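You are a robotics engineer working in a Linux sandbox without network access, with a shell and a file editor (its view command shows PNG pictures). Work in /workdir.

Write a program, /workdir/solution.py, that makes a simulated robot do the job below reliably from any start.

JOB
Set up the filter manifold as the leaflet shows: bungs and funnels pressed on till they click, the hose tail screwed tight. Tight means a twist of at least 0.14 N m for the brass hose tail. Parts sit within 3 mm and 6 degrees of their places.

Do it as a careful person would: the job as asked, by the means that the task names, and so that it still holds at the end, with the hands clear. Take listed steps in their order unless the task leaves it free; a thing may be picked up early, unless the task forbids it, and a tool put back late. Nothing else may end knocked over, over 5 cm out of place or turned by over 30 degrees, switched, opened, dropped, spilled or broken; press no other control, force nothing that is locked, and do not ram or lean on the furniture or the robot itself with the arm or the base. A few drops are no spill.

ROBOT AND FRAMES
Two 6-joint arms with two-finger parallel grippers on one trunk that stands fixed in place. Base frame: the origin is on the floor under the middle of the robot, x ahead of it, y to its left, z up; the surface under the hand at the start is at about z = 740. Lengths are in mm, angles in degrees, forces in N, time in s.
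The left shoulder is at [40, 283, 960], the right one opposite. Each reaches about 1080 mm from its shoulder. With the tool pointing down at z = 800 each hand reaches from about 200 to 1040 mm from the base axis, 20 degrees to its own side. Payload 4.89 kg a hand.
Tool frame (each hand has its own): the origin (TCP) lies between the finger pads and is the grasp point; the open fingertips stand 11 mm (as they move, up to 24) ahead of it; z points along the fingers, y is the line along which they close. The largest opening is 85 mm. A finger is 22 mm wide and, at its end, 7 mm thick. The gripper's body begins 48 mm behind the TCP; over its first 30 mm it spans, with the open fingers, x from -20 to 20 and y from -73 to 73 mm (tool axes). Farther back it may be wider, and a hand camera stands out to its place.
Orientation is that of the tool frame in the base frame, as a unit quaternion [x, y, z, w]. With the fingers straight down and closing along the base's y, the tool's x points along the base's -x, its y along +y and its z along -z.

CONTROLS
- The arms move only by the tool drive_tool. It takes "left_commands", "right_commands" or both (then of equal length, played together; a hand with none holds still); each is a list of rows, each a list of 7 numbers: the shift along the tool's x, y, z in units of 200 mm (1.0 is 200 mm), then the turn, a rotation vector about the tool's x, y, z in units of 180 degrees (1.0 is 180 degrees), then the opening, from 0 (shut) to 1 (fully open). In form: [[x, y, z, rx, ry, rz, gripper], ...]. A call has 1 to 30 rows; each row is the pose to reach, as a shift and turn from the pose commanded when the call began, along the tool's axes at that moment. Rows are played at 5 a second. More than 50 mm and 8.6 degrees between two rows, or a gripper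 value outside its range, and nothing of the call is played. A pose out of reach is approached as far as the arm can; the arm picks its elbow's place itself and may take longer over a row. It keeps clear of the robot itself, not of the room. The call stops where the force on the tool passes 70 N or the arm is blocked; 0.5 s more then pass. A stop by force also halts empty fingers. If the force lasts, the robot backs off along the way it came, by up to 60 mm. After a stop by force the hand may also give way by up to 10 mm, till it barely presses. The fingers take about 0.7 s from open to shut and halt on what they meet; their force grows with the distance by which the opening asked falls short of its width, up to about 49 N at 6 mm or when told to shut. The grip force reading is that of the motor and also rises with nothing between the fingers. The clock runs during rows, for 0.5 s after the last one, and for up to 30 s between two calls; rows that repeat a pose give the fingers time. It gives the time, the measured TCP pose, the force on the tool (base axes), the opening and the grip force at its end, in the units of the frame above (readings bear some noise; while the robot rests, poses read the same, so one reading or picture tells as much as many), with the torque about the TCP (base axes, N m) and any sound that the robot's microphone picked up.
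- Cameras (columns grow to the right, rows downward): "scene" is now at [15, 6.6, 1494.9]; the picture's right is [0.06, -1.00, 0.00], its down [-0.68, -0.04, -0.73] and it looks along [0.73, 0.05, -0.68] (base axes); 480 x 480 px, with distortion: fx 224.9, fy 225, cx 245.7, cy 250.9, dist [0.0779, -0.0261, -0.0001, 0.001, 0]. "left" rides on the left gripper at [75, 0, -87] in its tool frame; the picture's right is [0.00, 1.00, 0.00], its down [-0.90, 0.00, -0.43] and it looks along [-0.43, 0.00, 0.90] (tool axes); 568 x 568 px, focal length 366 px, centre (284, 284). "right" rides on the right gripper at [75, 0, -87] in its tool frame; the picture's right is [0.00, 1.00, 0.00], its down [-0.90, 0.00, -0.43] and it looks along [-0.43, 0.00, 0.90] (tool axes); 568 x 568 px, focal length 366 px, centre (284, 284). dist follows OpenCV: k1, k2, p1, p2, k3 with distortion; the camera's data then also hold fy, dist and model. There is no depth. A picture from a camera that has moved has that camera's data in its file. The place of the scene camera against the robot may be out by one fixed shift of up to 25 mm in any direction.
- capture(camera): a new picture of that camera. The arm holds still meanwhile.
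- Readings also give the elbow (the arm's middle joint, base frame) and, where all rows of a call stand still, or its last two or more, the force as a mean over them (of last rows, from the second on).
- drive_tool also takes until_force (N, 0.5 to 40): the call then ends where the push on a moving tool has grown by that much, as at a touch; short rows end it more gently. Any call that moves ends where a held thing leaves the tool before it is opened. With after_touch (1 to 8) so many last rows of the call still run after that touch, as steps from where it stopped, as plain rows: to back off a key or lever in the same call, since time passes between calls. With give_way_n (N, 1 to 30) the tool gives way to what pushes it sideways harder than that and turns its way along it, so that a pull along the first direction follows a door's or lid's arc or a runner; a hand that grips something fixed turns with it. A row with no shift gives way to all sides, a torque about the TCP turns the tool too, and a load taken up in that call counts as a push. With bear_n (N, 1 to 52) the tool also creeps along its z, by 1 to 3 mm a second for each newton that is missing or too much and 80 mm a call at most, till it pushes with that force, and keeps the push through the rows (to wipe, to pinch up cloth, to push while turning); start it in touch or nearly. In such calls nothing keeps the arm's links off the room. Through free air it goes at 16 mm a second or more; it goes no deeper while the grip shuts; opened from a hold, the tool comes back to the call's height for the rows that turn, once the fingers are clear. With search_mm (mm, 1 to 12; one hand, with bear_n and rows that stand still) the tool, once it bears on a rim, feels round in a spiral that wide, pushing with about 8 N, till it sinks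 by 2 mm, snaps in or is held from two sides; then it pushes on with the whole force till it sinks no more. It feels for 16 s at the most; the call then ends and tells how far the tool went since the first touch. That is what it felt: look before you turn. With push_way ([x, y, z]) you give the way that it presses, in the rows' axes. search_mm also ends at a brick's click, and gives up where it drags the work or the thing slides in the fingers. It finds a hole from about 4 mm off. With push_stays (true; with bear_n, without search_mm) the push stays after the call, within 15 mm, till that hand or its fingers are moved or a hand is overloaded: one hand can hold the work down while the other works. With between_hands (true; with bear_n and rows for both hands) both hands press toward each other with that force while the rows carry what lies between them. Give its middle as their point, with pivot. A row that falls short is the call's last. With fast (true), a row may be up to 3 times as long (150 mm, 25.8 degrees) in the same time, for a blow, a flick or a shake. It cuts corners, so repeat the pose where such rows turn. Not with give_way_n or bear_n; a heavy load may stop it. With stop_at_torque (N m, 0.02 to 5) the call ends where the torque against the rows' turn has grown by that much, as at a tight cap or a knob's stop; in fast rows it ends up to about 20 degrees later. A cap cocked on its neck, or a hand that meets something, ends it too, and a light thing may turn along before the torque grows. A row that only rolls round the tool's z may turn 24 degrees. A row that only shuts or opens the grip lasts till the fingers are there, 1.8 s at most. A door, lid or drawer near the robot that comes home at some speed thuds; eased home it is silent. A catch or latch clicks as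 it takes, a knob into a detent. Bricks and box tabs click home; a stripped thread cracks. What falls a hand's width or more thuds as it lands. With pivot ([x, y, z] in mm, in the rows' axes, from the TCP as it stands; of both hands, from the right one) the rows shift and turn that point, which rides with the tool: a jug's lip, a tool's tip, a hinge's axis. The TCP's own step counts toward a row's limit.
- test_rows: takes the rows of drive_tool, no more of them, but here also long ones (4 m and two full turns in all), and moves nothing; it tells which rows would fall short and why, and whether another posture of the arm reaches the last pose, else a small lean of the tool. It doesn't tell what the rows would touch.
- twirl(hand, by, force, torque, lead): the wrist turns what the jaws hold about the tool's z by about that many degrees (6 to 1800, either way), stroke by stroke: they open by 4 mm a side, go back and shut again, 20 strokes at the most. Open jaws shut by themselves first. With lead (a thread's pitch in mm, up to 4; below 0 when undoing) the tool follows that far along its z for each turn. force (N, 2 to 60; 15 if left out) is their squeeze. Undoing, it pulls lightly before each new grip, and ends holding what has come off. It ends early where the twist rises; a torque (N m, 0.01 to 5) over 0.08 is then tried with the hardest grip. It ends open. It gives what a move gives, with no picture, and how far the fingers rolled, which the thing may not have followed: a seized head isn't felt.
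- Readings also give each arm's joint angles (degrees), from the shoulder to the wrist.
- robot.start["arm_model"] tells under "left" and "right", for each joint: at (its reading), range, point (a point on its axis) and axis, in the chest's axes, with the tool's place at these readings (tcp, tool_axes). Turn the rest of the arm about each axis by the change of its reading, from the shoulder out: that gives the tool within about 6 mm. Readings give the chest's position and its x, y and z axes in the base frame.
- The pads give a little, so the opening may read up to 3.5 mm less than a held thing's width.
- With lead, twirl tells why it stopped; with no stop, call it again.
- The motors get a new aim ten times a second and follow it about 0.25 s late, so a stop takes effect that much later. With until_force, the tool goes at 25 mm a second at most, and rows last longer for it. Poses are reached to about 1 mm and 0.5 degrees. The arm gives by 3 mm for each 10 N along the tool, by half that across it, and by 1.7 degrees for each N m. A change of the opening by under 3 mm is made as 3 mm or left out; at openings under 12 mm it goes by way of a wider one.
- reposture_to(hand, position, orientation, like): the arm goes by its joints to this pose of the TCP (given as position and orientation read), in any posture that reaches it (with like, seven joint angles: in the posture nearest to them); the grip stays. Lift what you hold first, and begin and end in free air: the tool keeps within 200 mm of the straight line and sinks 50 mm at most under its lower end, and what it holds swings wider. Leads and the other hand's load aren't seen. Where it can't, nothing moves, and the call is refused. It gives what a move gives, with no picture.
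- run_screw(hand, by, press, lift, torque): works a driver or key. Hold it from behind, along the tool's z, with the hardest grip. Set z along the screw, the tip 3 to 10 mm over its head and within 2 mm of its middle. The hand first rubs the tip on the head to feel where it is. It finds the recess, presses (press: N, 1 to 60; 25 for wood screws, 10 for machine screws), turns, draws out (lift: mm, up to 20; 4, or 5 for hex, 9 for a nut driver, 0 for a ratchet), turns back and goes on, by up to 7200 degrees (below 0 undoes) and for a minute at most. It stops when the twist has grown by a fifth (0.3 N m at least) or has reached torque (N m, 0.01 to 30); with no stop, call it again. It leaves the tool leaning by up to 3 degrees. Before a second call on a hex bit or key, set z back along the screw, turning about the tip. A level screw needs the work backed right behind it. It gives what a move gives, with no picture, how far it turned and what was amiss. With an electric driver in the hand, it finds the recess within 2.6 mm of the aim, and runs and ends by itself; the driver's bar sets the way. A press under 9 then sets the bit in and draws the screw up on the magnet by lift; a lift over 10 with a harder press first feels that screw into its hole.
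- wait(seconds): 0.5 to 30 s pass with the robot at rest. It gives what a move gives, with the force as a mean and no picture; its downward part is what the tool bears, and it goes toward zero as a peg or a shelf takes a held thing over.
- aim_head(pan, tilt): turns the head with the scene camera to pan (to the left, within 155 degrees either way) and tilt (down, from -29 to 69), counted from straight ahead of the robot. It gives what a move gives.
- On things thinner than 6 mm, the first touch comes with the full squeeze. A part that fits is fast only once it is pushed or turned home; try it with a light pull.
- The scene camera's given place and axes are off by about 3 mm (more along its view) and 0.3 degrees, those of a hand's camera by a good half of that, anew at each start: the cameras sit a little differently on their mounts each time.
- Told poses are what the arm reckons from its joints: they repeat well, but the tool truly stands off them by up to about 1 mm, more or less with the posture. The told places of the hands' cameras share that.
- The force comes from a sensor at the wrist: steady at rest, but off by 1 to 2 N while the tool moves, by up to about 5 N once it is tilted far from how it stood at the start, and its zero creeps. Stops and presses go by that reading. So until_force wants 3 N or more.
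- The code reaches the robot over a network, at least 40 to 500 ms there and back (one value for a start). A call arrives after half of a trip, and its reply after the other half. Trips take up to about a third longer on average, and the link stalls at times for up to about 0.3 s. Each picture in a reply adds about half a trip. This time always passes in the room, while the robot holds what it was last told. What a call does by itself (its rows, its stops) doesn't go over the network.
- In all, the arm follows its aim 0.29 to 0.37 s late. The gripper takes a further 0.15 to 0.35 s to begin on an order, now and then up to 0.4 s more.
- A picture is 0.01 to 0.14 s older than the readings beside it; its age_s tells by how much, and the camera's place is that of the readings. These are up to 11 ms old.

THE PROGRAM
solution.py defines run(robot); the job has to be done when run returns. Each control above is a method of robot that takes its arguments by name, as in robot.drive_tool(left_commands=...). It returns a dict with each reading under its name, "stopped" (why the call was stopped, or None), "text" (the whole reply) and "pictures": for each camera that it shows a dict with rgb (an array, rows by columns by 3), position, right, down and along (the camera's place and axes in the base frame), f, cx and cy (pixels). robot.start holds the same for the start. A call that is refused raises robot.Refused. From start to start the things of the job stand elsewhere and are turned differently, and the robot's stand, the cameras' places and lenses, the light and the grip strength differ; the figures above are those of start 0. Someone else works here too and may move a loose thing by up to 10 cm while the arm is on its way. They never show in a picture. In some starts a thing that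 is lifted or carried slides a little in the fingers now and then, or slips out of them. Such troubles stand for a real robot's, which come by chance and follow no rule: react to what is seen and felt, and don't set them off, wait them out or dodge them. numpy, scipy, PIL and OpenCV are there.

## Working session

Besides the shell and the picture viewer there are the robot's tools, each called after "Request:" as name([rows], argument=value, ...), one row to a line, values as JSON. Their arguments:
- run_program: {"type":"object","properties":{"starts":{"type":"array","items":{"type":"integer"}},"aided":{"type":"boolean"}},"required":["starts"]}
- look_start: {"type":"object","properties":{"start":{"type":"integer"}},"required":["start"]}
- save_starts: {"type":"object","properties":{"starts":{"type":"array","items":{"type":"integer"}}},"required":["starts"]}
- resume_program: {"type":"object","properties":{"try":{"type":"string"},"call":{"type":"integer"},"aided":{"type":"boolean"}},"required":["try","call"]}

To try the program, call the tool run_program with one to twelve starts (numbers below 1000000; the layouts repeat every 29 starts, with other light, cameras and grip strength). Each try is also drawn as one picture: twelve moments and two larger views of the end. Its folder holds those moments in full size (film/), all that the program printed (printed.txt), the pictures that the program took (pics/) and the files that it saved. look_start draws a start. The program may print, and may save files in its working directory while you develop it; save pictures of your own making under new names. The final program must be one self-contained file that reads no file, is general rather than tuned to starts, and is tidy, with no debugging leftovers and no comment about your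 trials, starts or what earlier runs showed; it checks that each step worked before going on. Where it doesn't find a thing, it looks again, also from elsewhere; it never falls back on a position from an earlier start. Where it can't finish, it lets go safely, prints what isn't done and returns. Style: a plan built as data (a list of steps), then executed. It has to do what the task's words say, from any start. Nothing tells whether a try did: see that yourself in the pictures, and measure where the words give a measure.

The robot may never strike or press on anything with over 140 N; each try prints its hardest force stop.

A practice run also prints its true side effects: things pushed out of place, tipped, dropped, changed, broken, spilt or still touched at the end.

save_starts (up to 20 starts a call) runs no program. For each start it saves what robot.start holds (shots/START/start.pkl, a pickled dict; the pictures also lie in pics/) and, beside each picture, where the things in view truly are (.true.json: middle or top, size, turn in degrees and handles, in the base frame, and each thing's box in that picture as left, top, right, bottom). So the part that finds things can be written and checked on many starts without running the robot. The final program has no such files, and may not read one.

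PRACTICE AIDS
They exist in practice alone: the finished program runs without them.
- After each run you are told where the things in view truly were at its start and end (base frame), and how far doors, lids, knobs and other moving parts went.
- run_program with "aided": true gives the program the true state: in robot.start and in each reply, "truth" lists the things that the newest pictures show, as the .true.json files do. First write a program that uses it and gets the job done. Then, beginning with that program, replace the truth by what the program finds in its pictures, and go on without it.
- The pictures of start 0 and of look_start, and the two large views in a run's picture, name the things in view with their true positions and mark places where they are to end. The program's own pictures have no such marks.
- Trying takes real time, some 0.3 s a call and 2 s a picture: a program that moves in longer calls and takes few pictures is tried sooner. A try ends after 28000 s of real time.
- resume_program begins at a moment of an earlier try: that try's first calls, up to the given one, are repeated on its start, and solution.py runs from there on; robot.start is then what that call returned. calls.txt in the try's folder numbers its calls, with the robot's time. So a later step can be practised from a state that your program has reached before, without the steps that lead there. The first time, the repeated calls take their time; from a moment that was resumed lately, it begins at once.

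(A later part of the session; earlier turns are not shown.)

Request:
run_program(starts=[30,31,32,33,34,36,39,41,49,50,51,55], aided=true)

```text
start 30: the program ran to its end; ended at 1078 s after 568 calls; force stops 0; side effects: none; picture: runs/019_start30/film.png
truly, at the start (base frame, mm): steel manifold middle [705.0, 41.0, 779.0], turned -91.0 degrees; blue filter base middle [563.0, 450.0, 765.0], turned -71.0 degrees; white support disc middle [615.0, 345.0, 776.0], turned -90.0 degrees; funnel lid middle [526.0, -139.0, 753.0], turned -23.0 degrees; blue filter base middle [844.0, 123.0, 765.0], turned 32.0 degrees; white support disc middle [690.0, 345.0, 776.0], turned -90.0 degrees; funnel lid middle [608.0, -437.0, 753.0], turned -37.0 degrees; blue filter base middle [844.0, 271.0, 765.0], turned -55.0 degrees; white support disc middle [765.0, 345.0, 776.0], turned -90.0 degrees; funnel lid middle [687.0, -233.0, 753.0], turned 177.0 degrees; red bung middle [590.0, 114.0, 753.0], turned 82.0 degrees; amber funnel middle [823.0, -60.0, 767.0], turned 8.0 degrees; red bung middle [593.0, -43.0, 753.0], turned -17.0 degrees; amber funnel middle [611.0, -332.0, 767.0], turned -156.0 degrees; red bung middle [532.0, -4.0, 753.0], turned -98.0 degrees; amber funnel middle [800.0, -206.0, 767.0], turned 107.0 degrees
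truly, at the end (base frame, mm): steel manifold middle [705.0, 41.0, 779.0], turned -91.0 degrees; blue filter base middle [703.0, -46.0, 833.0], turned -17.0 degrees; funnel lid middle [708.0, 164.0, 924.0], turned -5.0 degrees; blue filter base middle [705.0, 58.0, 833.0], turned 21.0 degrees; funnel lid middle [703.0, -46.0, 924.0], turned 2.0 degrees; blue filter base middle [707.0, 164.0, 833.0], turned -67.0 degrees; funnel lid middle [705.0, 58.0, 924.0], turned -154.0 degrees; red bung middle [708.0, 163.0, 819.0], turned 80.0 degrees; amber funnel middle [707.0, 164.0, 884.0], turned 178.0 degrees; amber funnel middle [703.0, -46.0, 884.0], turned -162.0 degrees; amber funnel middle [705.0, 58.0, 884.0], turned -151.0 degrees; brass hose tail middle [701.0, -127.0, 808.0], turned 179.0 degrees
The filter manifold is set up.
calls 568 pics 194 real 1184 cpu 88 ['135:the filter base is not between the fingers', '149:the filter base is not where it was', '375:the lid is not between the fingers', '393:the lid is not between the fingers', '411:the lid is not between the fingers', '429:the lid is not between the fingers', '447:the lid is not between the fingers', '465:the lid is not between the fingers', '483:the lid is not between the fingers', '501:the lid is not between the fingers']

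start 31: the program ran to its end; ended at 814 s after 440 calls; force stops 0; side effects: none; picture: runs/019_start31/film.png
truly, at the start (base frame, mm): steel manifold middle [734.0, 62.0, 779.0], turned -95.0 degrees; blue filter base middle [615.0, 200.0, 765.0], turned -91.0 degrees; white support disc middle [698.0, 390.0, 776.0], turned -95.0 degrees; funnel lid middle [657.0, -234.0, 753.0], turned -1.0 degrees; blue filter base middle [702.0, 489.0, 765.0], turned 27.0 degrees; white support disc middle [773.0, 383.0, 776.0], turned -95.0 degrees; funnel lid middle [742.0, -178.0, 753.0], turned 22.0 degrees; blue filter base middle [897.0, 171.0, 765.0], turned 111.0 degrees; white support disc middle [847.0, 376.0, 776.0], turned -95.0 degrees; funnel lid middle [829.0, -268.0, 753.0], turned 95.0 degrees; red bung middle [892.0, 81.0, 753.0], turned -61.0 degrees; amber funnel middle [833.0, -391.0, 767.0], turned -81.0 degrees; red bung middle [863.0, -36.0, 753.0], turned 152.0 degrees; amber funnel middle [586.0, -97.0, 767.0], turned -127.0 degrees; red bung middle [603.0, 111.0, 753.0], turned -10.0 degrees; amber funnel middle [900.0, -157.0, 767.0], turned -133.0 degrees
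truly, at the end (base frame, mm): steel manifold middle [734.0, 62.0, 779.0], turned -95.0 degrees; blue filter base middle [735.0, 79.0, 833.0], turned -95.0 degrees; funnel lid middle [736.0, 79.0, 924.0], turned 24.0 degrees; blue filter base middle [744.0, 183.0, 833.0], turned 3.0 degrees; funnel lid middle [744.0, 184.0, 924.0], turned 57.0 degrees; blue filter base middle [726.0, -25.0, 833.0], turned 96.0 degrees; funnel lid middle [727.0, -25.0, 924.0], turned 119.0 degrees; amber funnel middle [726.0, -25.0, 884.0], turned -148.0 degrees; amber funnel middle [744.0, 183.0, 884.0], turned -174.0 degrees; red bung middle [744.0, 184.0, 819.0], turned -7.0 degrees; amber funnel middle [735.0, 79.0, 884.0], turned -156.0 degrees; brass hose tail middle [720.0, -105.0, 808.0], turned 175.0 degrees
The filter manifold is set up.
calls 440 pics 136 real 999 cpu 70 ['385:the lid is not between the fingers', '401:the lid is not where it was']

start 32: the program ran to its end; ended at 989 s after 497 calls; force stops 0; side effects: none; picture: runs/019_start32/film.png
truly, at the start (base frame, mm): steel manifold middle [850.0, 222.0, 779.0], turned -90.0 degrees; blue filter base middle [669.0, 363.0, 765.0], turned -5.0 degrees; white support disc middle [687.0, 587.0, 776.0], turned -99.0 degrees; funnel lid middle [774.0, -145.0, 753.0], turned 27.0 degrees; blue filter base middle [952.0, 667.0, 765.0], turned 175.0 degrees; white support disc middle [761.0, 576.0, 776.0], turned -99.0 degrees; funnel lid middle [773.0, -15.0, 753.0], turned -123.0 degrees; blue filter base middle [983.0, 353.0, 765.0], turned -134.0 degrees; white support disc middle [836.0, 564.0, 776.0], turned -99.0 degrees; funnel lid middle [910.0, -187.0, 753.0], turned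 15.0 degrees; red bung middle [736.0, 300.0, 753.0], turned 85.0 degrees; amber funnel middle [724.0, 108.0, 767.0], turned -166.0 degrees; red bung middle [747.0, 239.0, 753.0], turned -129.0 degrees; amber funnel middle [966.0, 239.0, 767.0], turned -86.0 degrees; red bung middle [684.0, 28.0, 753.0], turned -85.0 degrees; amber funnel middle [1025.0, -80.0, 767.0], turned 117.0 degrees
truly, at the end (base frame, mm): steel manifold middle [850.0, 222.0, 779.0], turned -90.0 degrees; blue filter base middle [850.0, 239.0, 833.0], turned -15.0 degrees; funnel lid middle [774.0, -145.0, 753.0], turned 27.0 degrees; blue filter base middle [850.0, 344.0, 833.0], turned 155.0 degrees; funnel lid middle [773.0, -15.0, 753.0], turned -123.0 degrees; blue filter base middle [849.0, 135.0, 833.0], turned -113.0 degrees; white support disc middle [849.0, 135.0, 858.0], turned -129.0 degrees; funnel lid middle [910.0, -187.0, 753.0], turned 15.0 degrees; red bung middle [850.0, 345.0, 819.0], turned 125.0 degrees; amber funnel middle [850.0, 239.0, 884.0], turned -170.0 degrees; red bung middle [850.0, 240.0, 819.0], turned -129.0 degrees; amber funnel middle [850.0, 344.0, 884.0], turned 180.0 degrees; red bung middle [850.0, 135.0, 819.0], turned -34.0 degrees; amber funnel middle [725.0, 142.0, 767.0], turned -87.0 degrees; brass hose tail middle [850.0, 55.0, 808.0], turned 120.0 degrees
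Stopped: the funnel is not between the fingers. Not done: funnel 3, lid 1, lid 2, lid 3, the last look, clearing the hands.
calls 497 pics 177 real 1081 cpu 85 ['35:the hose tail is not between the fingers', '333:the funnel is not where it was', '350:the funnel is not where it was', '368:the funnel is not between the fingers', '386:the funnel is not between the fingers', '404:the funnel is not between the fingers', '422:the funnel is not between the fingers', '440:the funnel is not between the fingers', '458:the funnel is not between the fingers', '476:the funnel is not between the fingers', '494:the funnel is not between the fingers']

start 33: the program ran to its end; ended at 620 s after 311 calls; force stops 0; side effects: none; picture: runs/019_start33/film.png
truly, at the start (base frame, mm): steel manifold middle [700.0, 122.0, 779.0], turned -90.0 degrees; blue filter base middle [502.0, 315.0, 765.0], turned -108.0 degrees; white support disc middle [615.0, 445.0, 776.0], turned -90.0 degrees; funnel lid middle [753.0, -300.0, 753.0], turned -93.0 degrees; blue filter base middle [612.0, 567.0, 765.0], turned -89.0 degrees; white support disc middle [690.0, 445.0, 776.0], turned -90.0 degrees; funnel lid middle [980.0, -206.0, 753.0], turned 90.0 degrees; blue filter base middle [778.0, 546.0, 765.0], turned -112.0 degrees; white support disc middle [765.0, 445.0, 776.0], turned -90.0 degrees; funnel lid middle [853.0, 84.0, 753.0], turned 32.0 degrees; red bung middle [575.0, 301.0, 753.0], turned 7.0 degrees; amber funnel middle [591.0, -276.0, 767.0], turned -22.0 degrees; red bung middle [810.0, 167.0, 753.0], turned 112.0 degrees; amber funnel middle [760.0, -135.0, 767.0], turned -70.0 degrees; red bung middle [845.0, 290.0, 753.0], turned 65.0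 degrees; amber funnel middle [583.0, 225.0, 767.0], turned -165.0 degrees
truly, at the end (base frame, mm): steel manifold middle [700.0, 122.0, 779.0], turned -90.0 degrees; blue filter base middle [701.0, 35.0, 833.0], turned -127.0 degrees; white support disc middle [615.0, 445.0, 776.0], turned -90.0 degrees; funnel lid middle [753.0, -300.0, 753.0], turned -93.0 degrees; blue filter base middle [700.0, 245.0, 833.0], turned -119.0 degrees; white support disc middle [700.0, 245.0, 858.0], turned -101.0 degrees; funnel lid middle [980.0, -206.0, 753.0], turned 90.0 degrees; blue filter base middle [700.0, 140.0, 833.0], turned -141.0 degrees; white support disc middle [701.0, 140.0, 858.0], turned -110.0 degrees; funnel lid middle [853.0, 84.0, 753.0], turned 32.0 degrees; amber funnel middle [591.0, -276.0, 767.0], turned -22.0 degrees; amber funnel middle [760.0, -135.0, 767.0], turned -70.0 degrees; amber funnel middle [583.0, 225.0, 767.0], turned -165.0 degrees; brass hose tail middle [700.0, -45.0, 808.0], turned 60.0 degrees
Stopped: the support disc is not seen on its seat. Not done: support disc 2, support disc 3, funnel 1, funnel 2, funnel 3, lid 1, lid 2, lid 3, the last look, clearing the hands.
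calls 311 pics 118 real 708 cpu 53 ['191:the support disc is not seen on its seat', '204:the support disc is not seen on its seat', '217:the support disc is not seen on its seat', '230:the support disc is not seen on its seat', '243:the support disc is not seen on its seat', '256:the support disc is not seen on its seat', '269:the support disc is not seen on its seat', '282:the support disc is not seen on its seat', '295:the support disc is not seen on its seat', '308:the support disc is not seen on its seat']

start 34: the program ran to its end; ended at 692 s after 422 calls; force stops 0; side effects: none; picture: runs/019_start34/film.png
truly, at the start (base frame, mm): steel manifold middle [732.0, 26.0, 779.0], turned -89.0 degrees; blue filter base middle [725.0, 472.0, 765.0], turned 138.0 degrees; white support disc middle [665.0, 345.0, 776.0], turned -90.0 degrees; funnel lid middle [676.0, -368.0, 753.0], turned 4.0 degrees; blue filter base middle [579.0, 313.0, 765.0], turned -174.0 degrees; white support disc middle [740.0, 345.0, 776.0], turned -90.0 degrees; funnel lid middle [871.0, -182.0, 753.0], turned -74.0 degrees; blue filter base middle [857.0, 38.0, 765.0], turned -111.0 degrees; white support disc middle [815.0, 345.0, 776.0], turned -90.0 degrees; funnel lid middle [859.0, -82.0, 753.0], turned -151.0 degrees; red bung middle [531.0, 88.0, 753.0], turned -119.0 degrees; amber funnel middle [574.0, -288.0, 767.0], turned 90.0 degrees; red bung middle [585.0, 162.0, 753.0], turned 61.0 degrees; amber funnel middle [999.0, -322.0, 767.0], turned 91.0 degrees; red bung middle [628.0, 25.0, 753.0], turned -103.0 degrees; amber funnel middle [556.0, -157.0, 767.0], turned 55.0 degrees
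truly, at the end (base frame, mm): steel manifold middle [731.0, 26.0, 779.0], turned -89.0 degrees; blue filter base middle [729.0, 148.0, 833.0], turned 111.0 degrees; white support disc middle [729.0, 148.0, 858.0], turned -110.0 degrees; funnel lid middle [676.0, -368.0, 753.0], turned 4.0 degrees; blue filter base middle [731.0, 44.0, 833.0], turned 173.0 degrees; white support disc middle [731.0, 44.0, 858.0], turned -109.0 degrees; funnel lid middle [871.0, -182.0, 753.0], turned -74.0 degrees; blue filter base middle [733.0, -61.0, 833.0], turned -110.0 degrees; white support disc middle [733.0, -62.0, 858.0], turned -107.0 degrees; funnel lid middle [859.0, -82.0, 753.0], turned -151.0 degrees; red bung middle [731.0, 44.0, 819.0], turned -85.0 degrees; amber funnel middle [209.0, -34.0, 72.0], turned -174.0 degrees; red bung middle [729.0, 149.0, 819.0], turned 49.0 degrees; amber funnel middle [999.0, -322.0, 767.0], turned 91.0 degrees; red bung middle [733.0, -61.0, 819.0], turned -113.0 degrees; amber funnel middle [611.0, -254.0, 767.0], turned -162.0 degrees
Stopped: no grip brings the funnel to its place. Not done: funnel 1, funnel 2, funnel 3, lid 1, lid 2, lid 3, the last look, clearing the hands.
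calls 422 pics 149 real 834 cpu 74 ['94:the bung is not between the fingers', '106:the bung is not where it was', '256:the support disc is not seen on its seat', '269:the support disc is not seen on its seat', '282:the support disc is not seen on its seat', '302:the part has left the fingers', '323:the part has left the fingers', '335:no grip brings the funnel to its place', '347:no grip brings the funnel to its place', '359:no grip brings the funnel to its place', '371:no grip brings the funnel to its place', '383:no grip brings the funnel to its place', '395:no grip brings the funnel to its place', '407:no grip brings the funnel to its place', '419:no grip brings the funnel to its place']

start 36: the program ran to its end; ended at 661 s after 321 calls; force stops 0; side effects: none; picture: runs/019_start36/film.png
truly, at the start (base frame, mm): steel manifold middle [854.0, 117.0, 779.0], turned -90.0 degrees; blue filter base middle [679.0, 283.0, 765.0], turned -151.0 degrees; white support disc middle [840.0, 453.0, 776.0], turned -102.0 degrees; funnel lid middle [850.0, -207.0, 753.0], turned -155.0 degrees; blue filter base middle [685.0, 436.0, 765.0], turned -113.0 degrees; white support disc middle [913.0, 438.0, 776.0], turned -102.0 degrees; funnel lid middle [740.0, -31.0, 753.0], turned 163.0 degrees; blue filter base middle [755.0, 531.0, 765.0], turned -177.0 degrees; white support disc middle [987.0, 423.0, 776.0], turned -102.0 degrees; funnel lid middle [745.0, -134.0, 753.0], turned 65.0 degrees; red bung middle [687.0, 189.0, 753.0], turned 30.0 degrees; amber funnel middle [687.0, 65.0, 767.0], turned -163.0 degrees; red bung middle [1002.0, 154.0, 753.0], turned -37.0 degrees; amber funnel middle [981.0, -139.0, 767.0], turned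 41.0 degrees; red bung middle [747.0, 207.0, 753.0], turned -9.0 degrees; amber funnel middle [786.0, -331.0, 767.0], turned -164.0 degrees
truly, at the end (base frame, mm): steel manifold middle [854.0, 117.0, 779.0], turned -90.0 degrees; blue filter base middle [854.0, 30.0, 833.0], turned -169.0 degrees; white support disc middle [853.0, 240.0, 858.0], turned -112.0 degrees; funnel lid middle [850.0, -207.0, 753.0], turned -155.0 degrees; blue filter base middle [853.0, 135.0, 833.0], turned -132.0 degrees; white support disc middle [913.0, 438.0, 776.0], turned -102.0 degrees; funnel lid middle [740.0, -31.0, 753.0], turned 163.0 degrees; blue filter base middle [853.0, 240.0, 833.0], turned 164.0 degrees; white support disc middle [987.0, 422.0, 776.0], turned -102.0 degrees; funnel lid middle [745.0, -134.0, 753.0], turned 65.0 degrees; amber funnel middle [687.0, 65.0, 767.0], turned -163.0 degrees; red bung middle [854.0, 30.0, 819.0], turned -35.0 degrees; amber funnel middle [981.0, -139.0, 767.0], turned 41.0 degrees; amber funnel middle [786.0, -331.0, 767.0], turned -164.0 degrees; brass hose tail middle [855.0, -50.0, 808.0], turned 120.0 degrees
Stopped: the support disc is not seen on its seat. Not done: support disc 1, support disc 2, support disc 3, funnel 1, funnel 2, funnel 3, lid 1, lid 2, lid 3, the last look, clearing the hands.
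calls 321 pics 118 real 753 cpu 55 ['201:the support disc is not seen on its seat', '214:the support disc is not seen on its seat', '227:the support disc is not seen on its seat', '240:the support disc is not seen on its seat', '253:the support disc is not seen on its seat', '266:the support disc is not seen on its seat', '279:the support disc is not seen on its seat', '292:the support disc is not seen on its seat', '305:the support disc is not seen on its seat', '318:the support disc is not seen on its seat']

start 39: the program ran to its end; ended at 1066 s after 509 calls; force stops 0; side effects: none; picture: runs/019_start39/film.png
truly, at the start (base frame, mm): steel manifold middle [888.0, 85.0, 779.0], turned -91.0 degrees; blue filter base middle [838.0, 501.0, 765.0], turned 38.0 degrees; white support disc middle [715.0, 395.0, 776.0], turned -90.0 degrees; funnel lid middle [695.0, -290.0, 753.0], turned -12.0 degrees; blue filter base middle [599.0, 112.0, 765.0], turned -158.0 degrees; white support disc middle [790.0, 395.0, 776.0], turned -90.0 degrees; funnel lid middle [604.0, -258.0, 753.0], turned -15.0 degrees; blue filter base middle [618.0, 347.0, 765.0], turned -118.0 degrees; white support disc middle [865.0, 395.0, 776.0], turned -90.0 degrees; funnel lid middle [947.0, -272.0, 753.0], turned 168.0 degrees; red bung middle [657.0, 28.0, 753.0], turned -50.0 degrees; amber funnel middle [772.0, -93.0, 767.0], turned 63.0 degrees; red bung middle [599.0, -19.0, 753.0], turned 180.0 degrees; amber funnel middle [666.0, -101.0, 767.0], turned -169.0 degrees; red bung middle [719.0, 179.0, 753.0], turned 120.0 degrees; amber funnel middle [693.0, -197.0, 767.0], turned -10.0 degrees
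truly, at the end (base frame, mm): steel manifold middle [887.0, 85.0, 779.0], turned -91.0 degrees; white support disc middle [886.0, -1.0, 858.0], turned -132.0 degrees; funnel lid middle [695.0, -290.0, 753.0], turned -12.0 degrees; blue filter base middle [886.0, -2.0, 833.0], turned -170.0 degrees; funnel lid middle [604.0, -258.0, 753.0], turned -15.0 degrees; funnel lid middle [947.0, -272.0, 753.0], turned 168.0 degrees; amber funnel middle [889.0, 208.0, 884.0], turned -122.0 degrees; amber funnel middle [887.0, 103.0, 884.0], turned 169.0 degrees; amber funnel middle [693.0, -197.0, 767.0], turned -10.0 degrees; brass hose tail middle [885.0, -82.0, 808.0], turned 59.0 degrees
Stopped: the funnel is not between the fingers. Not done: funnel 3, lid 1, lid 2, lid 3, the last look, clearing the hands.
calls 509 pics 179 real 1179 cpu 83 ['205:the support disc is not seen on its seat', '328:the funnel is not between the fingers', '346:the funnel is not between the fingers', '364:the funnel is not between the fingers', '382:the funnel is not between the fingers', '417:the funnel is not between the fingers', '435:the funnel is not between the fingers', '453:the funnel is not between the fingers', '471:the funnel is not between the fingers', '487:the funnel is not where it was', '505:the funnel is not between the fingers']

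start 41: the program ran to its end; ended at 832 s after 401 calls; force stops 0; side effects: none; picture: runs/019_start41/film.png
truly, at the start (base frame, mm): steel manifold middle [779.0, 14.0, 779.0], turned 90.0 degrees; blue filter base middle [1037.0, 293.0, 765.0], turned -106.0 degrees; white support disc middle [715.0, 345.0, 776.0], turned -90.0 degrees; funnel lid middle [662.0, -344.0, 753.0], turned 97.0 degrees; blue filter base middle [686.0, 459.0, 765.0], turned 27.0 degrees; white support disc middle [790.0, 345.0, 776.0], turned -90.0 degrees; funnel lid middle [914.0, -120.0, 753.0], turned 3.0 degrees; blue filter base middle [946.0, 162.0, 765.0], turned -83.0 degrees; white support disc middle [865.0, 345.0, 776.0], turned -90.0 degrees; funnel lid middle [837.0, -238.0, 753.0], turned 13.0 degrees; red bung middle [652.0, 161.0, 753.0], turned -13.0 degrees; amber funnel middle [613.0, -196.0, 767.0], turned 147.0 degrees; red bung middle [600.0, 288.0, 753.0], turned 83.0 degrees; amber funnel middle [999.0, -321.0, 767.0], turned -133.0 degrees; red bung middle [585.0, 189.0, 753.0], turned -41.0 degrees; amber funnel middle [820.0, -348.0, 767.0], turned 167.0 degrees
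truly, at the end (base frame, mm): steel manifold middle [779.0, 14.0, 779.0], turned 90.0 degrees; blue filter base middle [779.0, -3.0, 833.0], turned -116.0 degrees; funnel lid middle [780.0, -109.0, 924.0], turned 117.0 degrees; blue filter base middle [779.0, 101.0, 833.0], turned -3.0 degrees; funnel lid middle [780.0, 101.0, 924.0], turned 3.0 degrees; blue filter base middle [780.0, -108.0, 833.0], turned -105.0 degrees; funnel lid middle [779.0, -2.0, 924.0], turned 34.0 degrees; red bung middle [780.0, -108.0, 819.0], turned -32.0 degrees; amber funnel middle [780.0, -108.0, 884.0], turned -169.0 degrees; red bung middle [779.0, 102.0, 819.0], turned 73.0 degrees; amber funnel middle [779.0, -3.0, 884.0], turned -148.0 degrees; red bung middle [779.0, -3.0, 819.0], turned -51.0 degrees; amber funnel middle [779.0, 101.0, 884.0], turned -158.0 degrees; brass hose tail middle [778.0, 182.0, 808.0], turned 61.0 degrees
The filter manifold is set up.
calls 401 pics 134 real 993 cpu 60 ['206:the support disc is not seen on its seat']

start 49: the program ran to its end; ended at 547 s after 309 calls; force stops 0; side effects: none; picture: runs/019_start49/film.png
truly, at the start (base frame, mm): steel manifold middle [736.0, 231.0, 779.0], turned -89.0 degrees; blue filter base middle [575.0, 407.0, 765.0], turned -99.0 degrees; white support disc middle [684.0, 545.0, 776.0], turned -94.0 degrees; funnel lid middle [671.0, -204.0, 753.0], turned -151.0 degrees; blue filter base middle [730.0, 642.0, 765.0], turned -164.0 degrees; white support disc middle [759.0, 540.0, 776.0], turned -94.0 degrees; funnel lid middle [795.0, -168.0, 753.0], turned 131.0 degrees; blue filter base middle [852.0, 331.0, 765.0], turned -111.0 degrees; white support disc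 middle [834.0, 535.0, 776.0], turned -94.0 degrees; funnel lid middle [691.0, -80.0, 753.0], turned 30.0 degrees; red bung middle [631.0, 188.0, 753.0], turned 109.0 degrees; amber funnel middle [889.0, 220.0, 767.0], turned -114.0 degrees; red bung middle [877.0, 135.0, 753.0], turned -126.0 degrees; amber funnel middle [615.0, 30.0, 767.0], turned 141.0 degrees; red bung middle [554.0, 313.0, 753.0], turned -30.0 degrees; amber funnel middle [937.0, -40.0, 767.0], turned 14.0 degrees
truly, at the end (base frame, mm): steel manifold middle [736.0, 232.0, 779.0], turned -89.0 degrees; blue filter base middle [736.0, 249.0, 833.0], turned -109.0 degrees; white support disc middle [735.0, 355.0, 858.0], turned -103.0 degrees; funnel lid middle [671.0, -204.0, 753.0], turned -151.0 degrees; blue filter base middle [735.0, 354.0, 833.0], turned 167.0 degrees; white support disc middle [759.0, 540.0, 776.0], turned -94.0 degrees; funnel lid middle [795.0, -168.0, 753.0], turned 131.0 degrees; blue filter base middle [737.0, 144.0, 833.0], turned -131.0 degrees; white support disc middle [834.0, 535.0, 776.0], turned -94.0 degrees; funnel lid middle [691.0, -80.0, 753.0], turned 30.0 degrees; amber funnel middle [889.0, 220.0, 767.0], turned -114.0 degrees; amber funnel middle [615.0, 30.0, 767.0], turned 141.0 degrees; amber funnel middle [937.0, -40.0, 767.0], turned 14.0 degrees; brass hose tail middle [738.0, 64.0, 808.0], turned -119.0 degrees
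Stopped: the support disc is not seen on its seat. Not done: support disc 1, support disc 2, support disc 3, funnel 1, funnel 2, funnel 3, lid 1, lid 2, lid 3, the last look, clearing the hands.
calls 309 pics 114 real 660 cpu 58 ['189:the support disc is not seen on its seat', '202:the support disc is not seen on its seat', '215:the support disc is not seen on its seat', '228:the support disc is not seen on its seat', '241:the support disc is not seen on its seat', '254:the support disc is not seen on its seat', '267:the support disc is not seen on its seat', '280:the support disc is not seen on its seat', '293:the support disc is not seen on its seat', '306:the support disc is not seen on its seat']

start 50: the program ran to its end; ended at 644 s after 347 calls; force stops 0; side effects: none; picture: runs/019_start50/film.png
truly, at the start (base frame, mm): steel manifold middle [727.0, 188.0, 779.0], turned -88.0 degrees; blue filter base middle [681.0, 612.0, 765.0], turned 158.0 degrees; white support disc middle [677.0, 496.0, 776.0], turned -90.0 degrees; funnel lid middle [566.0, 41.0, 753.0], turned -46.0 degrees; blue filter base middle [564.0, 448.0, 765.0], turned -113.0 degrees; white support disc middle [752.0, 497.0, 776.0], turned -90.0 degrees; funnel lid middle [830.0, -204.0, 753.0], turned -24.0 degrees; blue filter base middle [803.0, 594.0, 765.0], turned 83.0 degrees; white support disc middle [827.0, 497.0, 776.0], turned -90.0 degrees; funnel lid middle [621.0, -173.0, 753.0], turned -98.0 degrees; red bung middle [585.0, 145.0, 753.0], turned -77.0 degrees; amber funnel middle [670.0, -60.0, 767.0], turned -163.0 degrees; red bung middle [606.0, 254.0, 753.0], turned -48.0 degrees; amber funnel middle [860.0, -17.0, 767.0], turned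 143.0 degrees; red bung middle [876.0, 69.0, 753.0], turned -69.0 degrees; amber funnel middle [855.0, 169.0, 767.0], turned -150.0 degrees
truly, at the end (base frame, mm): steel manifold middle [726.0, 188.0, 779.0], turned -88.0 degrees; blue filter base middle [722.0, 310.0, 833.0], turned 129.0 degrees; white support disc middle [722.0, 310.0, 858.0], turned -103.0 degrees; funnel lid middle [566.0, 41.0, 753.0], turned -46.0 degrees; blue filter base middle [729.0, 101.0, 833.0], turned -150.0 degrees; white support disc middle [752.0, 497.0, 776.0], turned -90.0 degrees; funnel lid middle [830.0, -204.0, 753.0], turned -24.0 degrees; blue filter base middle [725.0, 206.0, 833.0], turned 55.0 degrees; white support disc middle [827.0, 497.0, 776.0], turned -90.0 degrees; funnel lid middle [621.0, -173.0, 753.0], turned -98.0 degrees; amber funnel middle [670.0, -60.0, 767.0], turned -163.0 degrees; red bung middle [722.0, 310.0, 819.0], turned -14.0 degrees; amber funnel middle [860.0, -17.0, 767.0], turned 143.0 degrees; amber funnel middle [855.0, 169.0, 767.0], turned -150.0 degrees; brass hose tail middle [731.0, 21.0, 808.0], turned 62.0 degrees
Stopped: the support disc is not seen on its seat. Not done: support disc 1, support disc 2, support disc 3, funnel 1, funnel 2, funnel 3, lid 1, lid 2, lid 3, the last look, clearing the hands.
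calls 347 pics 127 real 762 cpu 59 ['54:the part has left the fingers', '81:the bung is not between the fingers', '91:the bung is not where it was', '227:the support disc is not seen on its seat', '240:the support disc is not seen on its seat', '253:the support disc is not seen on its seat', '266:the support disc is not seen on its seat', '279:the support disc is not seen on its seat', '292:the support disc is not seen on its seat', '305:the support disc is not seen on its seat', '318:the support disc is not seen on its seat', '331:the support disc is not seen on its seat', '344:the support disc is not seen on its seat']

start 51: the program ran to its end; ended at 601 s after 356 calls; force stops 0; side effects: none; picture: runs/019_start51/film.png
truly, at the start (base frame, mm): steel manifold middle [694.0, 141.0, 779.0], turned -87.0 degrees; blue filter base middle [516.0, 325.0, 765.0], turned -30.0 degrees; white support disc middle [615.0, 495.0, 776.0], turned -90.0 degrees; funnel lid middle [567.0, 142.0, 753.0], turned -127.0 degrees; blue filter base middle [687.0, 607.0, 765.0], turned 94.0 degrees; white support disc middle [690.0, 495.0, 776.0], turned -90.0 degrees; funnel lid middle [654.0, -271.0, 753.0], turned 174.0 degrees; blue filter base middle [852.0, 365.0, 765.0], turned -30.0 degrees; white support disc middle [765.0, 495.0, 776.0], turned -90.0 degrees; funnel lid middle [850.0, -213.0, 753.0], turned 110.0 degrees; red bung middle [919.0, 508.0, 753.0], turned 29.0 degrees; amber funnel middle [877.0, -119.0, 767.0], turned 144.0 degrees; red bung middle [503.0, 405.0, 753.0], turned 133.0 degrees; amber funnel middle [662.0, -116.0, 767.0], turned 147.0 degrees; red bung middle [555.0, -68.0, 753.0], turned 153.0 degrees; amber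 funnel middle [849.0, 99.0, 767.0], turned 153.0 degrees
truly, at the end (base frame, mm): steel manifold middle [694.0, 141.0, 779.0], turned -87.0 degrees; blue filter base middle [699.0, 53.0, 833.0], turned -49.0 degrees; white support disc middle [687.0, 263.0, 858.0], turned -117.0 degrees; funnel lid middle [567.0, 142.0, 753.0], turned -127.0 degrees; blue filter base middle [687.0, 263.0, 833.0], turned 57.0 degrees; white support disc middle [693.0, 158.0, 858.0], turned -116.0 degrees; funnel lid middle [654.0, -271.0, 753.0], turned 174.0 degrees; blue filter base middle [693.0, 158.0, 833.0], turned -47.0 degrees; white support disc middle [765.0, 495.0, 776.0], turned -90.0 degrees; funnel lid middle [850.0, -213.0, 753.0], turned 110.0 degrees; amber funnel middle [877.0, -119.0, 767.0], turned 144.0 degrees; amber funnel middle [662.0, -116.0, 767.0], turned 147.0 degrees; amber funnel middle [849.0, 99.0, 767.0], turned 153.0 degrees; brass hose tail middle [704.0, -26.0, 808.0], turned -117.0 degrees
Stopped: the support disc is not seen on its seat. Not done: support disc 2, support disc 3, funnel 1, funnel 2, funnel 3, lid 1, lid 2, lid 3, the last look, clearing the hands.
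calls 356 pics 132 real 724 cpu 60 ['120:the bung is not between the fingers', '134:the bung is not where it was', '236:the support disc is not seen on its seat', '249:the support disc is not seen on its seat', '262:the support disc is not seen on its seat', '275:the support disc is not seen on its seat', '288:the support disc is not seen on its seat', '301:the support disc is not seen on its seat', '314:the support disc is not seen on its seat', '327:the support disc is not seen on its seat', '340:the support disc is not seen on its seat', '353:the support disc is not seen on its seat']

start 55: the program ran to its end; ended at 539 s after 309 calls; force stops 0; side effects: none; picture: runs/019_start55/film.png
truly, at the start (base frame, mm): steel manifold middle [747.0, 85.0, 779.0], turned -103.0 degrees; blue filter base middle [789.0, 494.0, 765.0], turned -75.0 degrees; white support disc middle [615.0, 395.0, 776.0], turned -90.0 degrees; funnel lid middle [501.0, -99.0, 753.0], turned -7.0 degrees; blue filter base middle [661.0, 491.0, 765.0], turned -93.0 degrees; white support disc middle [690.0, 395.0, 776.0], turned -90.0 degrees; funnel lid middle [661.0, -213.0, 753.0], turned 76.0 degrees; blue filter base middle [500.0, 180.0, 765.0], turned 165.0 degrees; white support disc middle [765.0, 395.0, 776.0], turned -90.0 degrees; funnel lid middle [798.0, -244.0, 753.0], turned 59.0 degrees; red bung middle [607.0, 188.0, 753.0], turned -161.0 degrees; amber funnel middle [592.0, -72.0, 767.0], turned -81.0 degrees; red bung middle [504.0, 258.0, 753.0], turned 104.0 degrees; amber funnel middle [595.0, -393.0, 767.0], turned 82.0 degrees; red bung middle [553.0, -208.0, 753.0], turned 83.0 degrees; amber funnel middle [858.0, -365.0, 767.0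], turned -86.0 degrees
truly, at the end (base frame, mm): steel manifold middle [747.0, 85.0, 779.0], turned -103.0 degrees; blue filter base middle [774.0, 204.0, 833.0], turned -98.0 degrees; white support disc middle [615.0, 395.0, 776.0], turned -90.0 degrees; funnel lid middle [501.0, -99.0, 753.0], turned -7.0 degrees; blue filter base middle [751.0, 102.0, 833.0], turned -126.0 degrees; white support disc middle [690.0, 395.0, 776.0], turned -90.0 degrees; funnel lid middle [661.0, -213.0, 753.0], turned 76.0 degrees; blue filter base middle [728.0, -1.0, 833.0], turned 152.0 degrees; white support disc middle [775.0, 204.0, 858.0], turned -103.0 degrees; funnel lid middle [798.0, -244.0, 753.0], turned 59.0 degrees; amber funnel middle [592.0, -72.0, 767.0], turned -81.0 degrees; amber funnel middle [595.0, -393.0, 767.0], turned 82.0 degrees; amber funnel middle [858.0, -365.0, 767.0], turned -86.0 degrees; brass hose tail middle [710.0, -78.0, 808.0], turned 47.0 degrees
Stopped: the support disc is not seen on its seat. Not done: support disc 1, support disc 2, support disc 3, funnel 1, funnel 2, funnel 3, lid 1, lid 2, lid 3, the last look, clearing the hands.
calls 309 pics 113 real 642 cpu 54 ['189:the support disc is not seen on its seat', '202:the support disc is not seen on its seat', '215:the support disc is not seen on its seat', '228:the support disc is not seen on its seat', '241:the support disc is not seen on its seat', '254:the support disc is not seen on its seat', '267:the support disc is not seen on its seat', '280:the support disc is not seen on its seat', '293:the support disc is not seen on its seat', '306:the support disc is not seen on its seat']
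```

```bash
cd /workdir; grep -h "seated.*support disc" runs/019_*/log.txt | sed 's/  */ /g' | awk '{$1="";$2="";print}' | sort | uniq -c | sort -k3,3 | awk 'NR%4==0' | cut -c1-140 | head -24; grep -n -B3 -m1 "seated False.*disc" runs/019_start55/log.txt | cut -c1-120;  grep -n -B3 -m1 "seated False.*disc" runs/019_start36/log.txt | cut -c1-120
```

```text
      1   seated False sup 0.00 n 0 ch [0. 0. 0. 0. 0. 0.] support disc False ERR [-0.2 -0.5 -0.5] tilt 0.0 true 0
      1   seated False sup 0.00 n 0 ch [0. 0. 0. 0. 0. 0.] support disc False ERR [-0.3 -0.8 -0.5] tilt 0.0 true 0
      1   seated False sup 0.00 n 0 ch [0. 0. 0. 0. 0. 0.] support disc False ERR [-0.4 -0.4 -0.5] tilt 0.0 true 0
      1   seated False sup 0.00 n 0 ch [0. 0. 0. 0. 0. 0.] support disc False ERR [-0.6 -0.5 -0.5] tilt 0.0 true 0
      1   seated False sup 0.00 n 0 ch [0. 0. 0. 0. 0. 0.] support disc False ERR [-0.7 -0.8 -0.5] tilt 0.0 true 0
      1   seated False sup 0.00 n 0 ch [0. 0. 0. 0. 0. 0.] support disc False ERR [-0.8 -1.3 -0.5] tilt 0.0 true 0
      1   seated False sup 0.00 n 0 ch [0. 0. 0. 0. 0. 0.] support disc False ERR [-1. -1.5 -0.5] tilt 0.0 true 0
      1   seated False sup 0.00 n 0 ch [0. 0. 0. 0. 0. 0.] support disc False ERR [-1. 0.5 -0.5] tilt 0.0 true 0
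      1   seated False sup 0.00 n 0 ch [0. 0. 0. 0. 0. 0.] support disc False ERR [-1.2 0.4 -0.5] tilt 0.0 true 0
      1   seated False sup 0.00 n 0 ch [0. 0. 0. 0. 0. 0.] support disc False ERR [-1.3 -1.8 -0.5] tilt 0.0 true 0
      1   seated False sup 0.71 n 0 ch [-0. -0.5 0.1 0. 0. 7.7] support disc True ERR [ 2.4 1.1 -0.5] tilt 0.0 true 0
      1   seated False sup 0.80 n 0 ch [-0.3 0.4 0.6 0. 0. 7.7] support disc True ERR [-0.2 -1.9 -0.5] tilt 0.0 true 0
      1   seated False sup 0.83 n 0 ch [ 0. -0.3 0.9 0. 0. 7.8] support disc True ERR [ 1. 0.1 -0.5] tilt 0.0 true 0
      2   seated False sup 0.00 n 0 ch [0. 0. 0. 0. 0. 0.] support disc False ERR [ 0.8 0.3 -0.5] tilt 0.0 true 0
      2   seated False sup 0.00 n 0 ch [0. 0. 0. 0. 0. 0.] support disc False ERR [-0.4 -1.1 -0.5] tilt 0.0 true 0
      1   seated True sup 0.72 n 0 ch [-0.7 0. 0.4 0. 0. 4.8] support disc True ERR [ 1.2 0.1 -0.5] tilt 0.0 true 0
      1   seated True sup 0.74 n 0 ch [-0.5 0.4 0.7 0. 0. 0.6] support disc True ERR [ 1.7 -0.6 -0.5] tilt 0.0 true 0
      1   seated True sup 0.75 n 0 ch [-0.8 0.7 0.4 0. 0. 5. ] support disc True ERR [ 1.8 -0.6 -0.5] tilt 0.0 true 0
      1   seated True sup 0.77 n 0 ch [-0.7 0.2 0.5 0. 0. 4.2] support disc True ERR [ 0.9 -1. -0.5] tilt 0.0 true 0
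      1   seated True sup 0.78 n 0 ch [-0.7 -0.1 0.4 0. 0. 4.5] support disc True ERR [ 1. 0.2 -0.5] tilt 0.0 true 0
      1   seated True sup 0.78 n 0 ch [-0.8 0.2 -0.2 0. 0. 4.6] support disc True ERR [-0.3 -0.4 -0.5] tilt 0.0 true 0
      1   seated True sup 0.86 n 0 ch [ 0. 0.6 -0.1 0. 0. 4. ] support disc True ERR [ 0.9 0.3 -0.5] tilt 0.0 true 0
      1   seated True sup 0.93 n 0 ch [ 0.4 -0.2 1.7 0. 0. 1.7] support disc True ERR [ 1.6 0.7 -0.5] tilt 0.0 true 0
      1   seated True sup 0.94 n 0 ch [-0.3 -0.2 -0.3 0. 0. 1.7] support disc True ERR [-1.1 0.3 -0.5] tilt 0.0 true 0
281- 188  407.1    l withdraw<carry 2  [775.7 205.  949.9  -2.7   0.4  -0.4] F [-0.5, 0.0, 0.3] o 64.3 g 0.1  
282- 189  407.1    l PICTURE 58 check
283- 189  407.1       manifold True sup 0.52 n 837 ch [-0.3  0.2  0.   0.   0.  -0.1] ERR [1.4 0.1] 0.1
284: 189  407.1       seated False sup 0.82 n 0 ch [-0.2 -0.   0.6  0.   0.   7.7] support disc True ERR [ 0.7  0.3 -0.5
301- 200  485.0    l withdraw<carry 2  [852.6 239.5 948.9   0.2   0.1   0.5] F [0.6, 0.0, -0.2] o 64.8 g 0.1  
302- 201  485.0    l PICTURE 63 check
303- 201  485.0       manifold True sup 0.53 n 845 ch [-0.2 -0.1  0.   0.   0.   0. ] ERR [-0.7 -1.2] 0.2
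304: 201  485.0       seated False sup 0.80 n 0 ch [-0.3  0.4  0.6  0.   0.   7.7] support disc True ERR [-0.2 -1.9 -0.5
```

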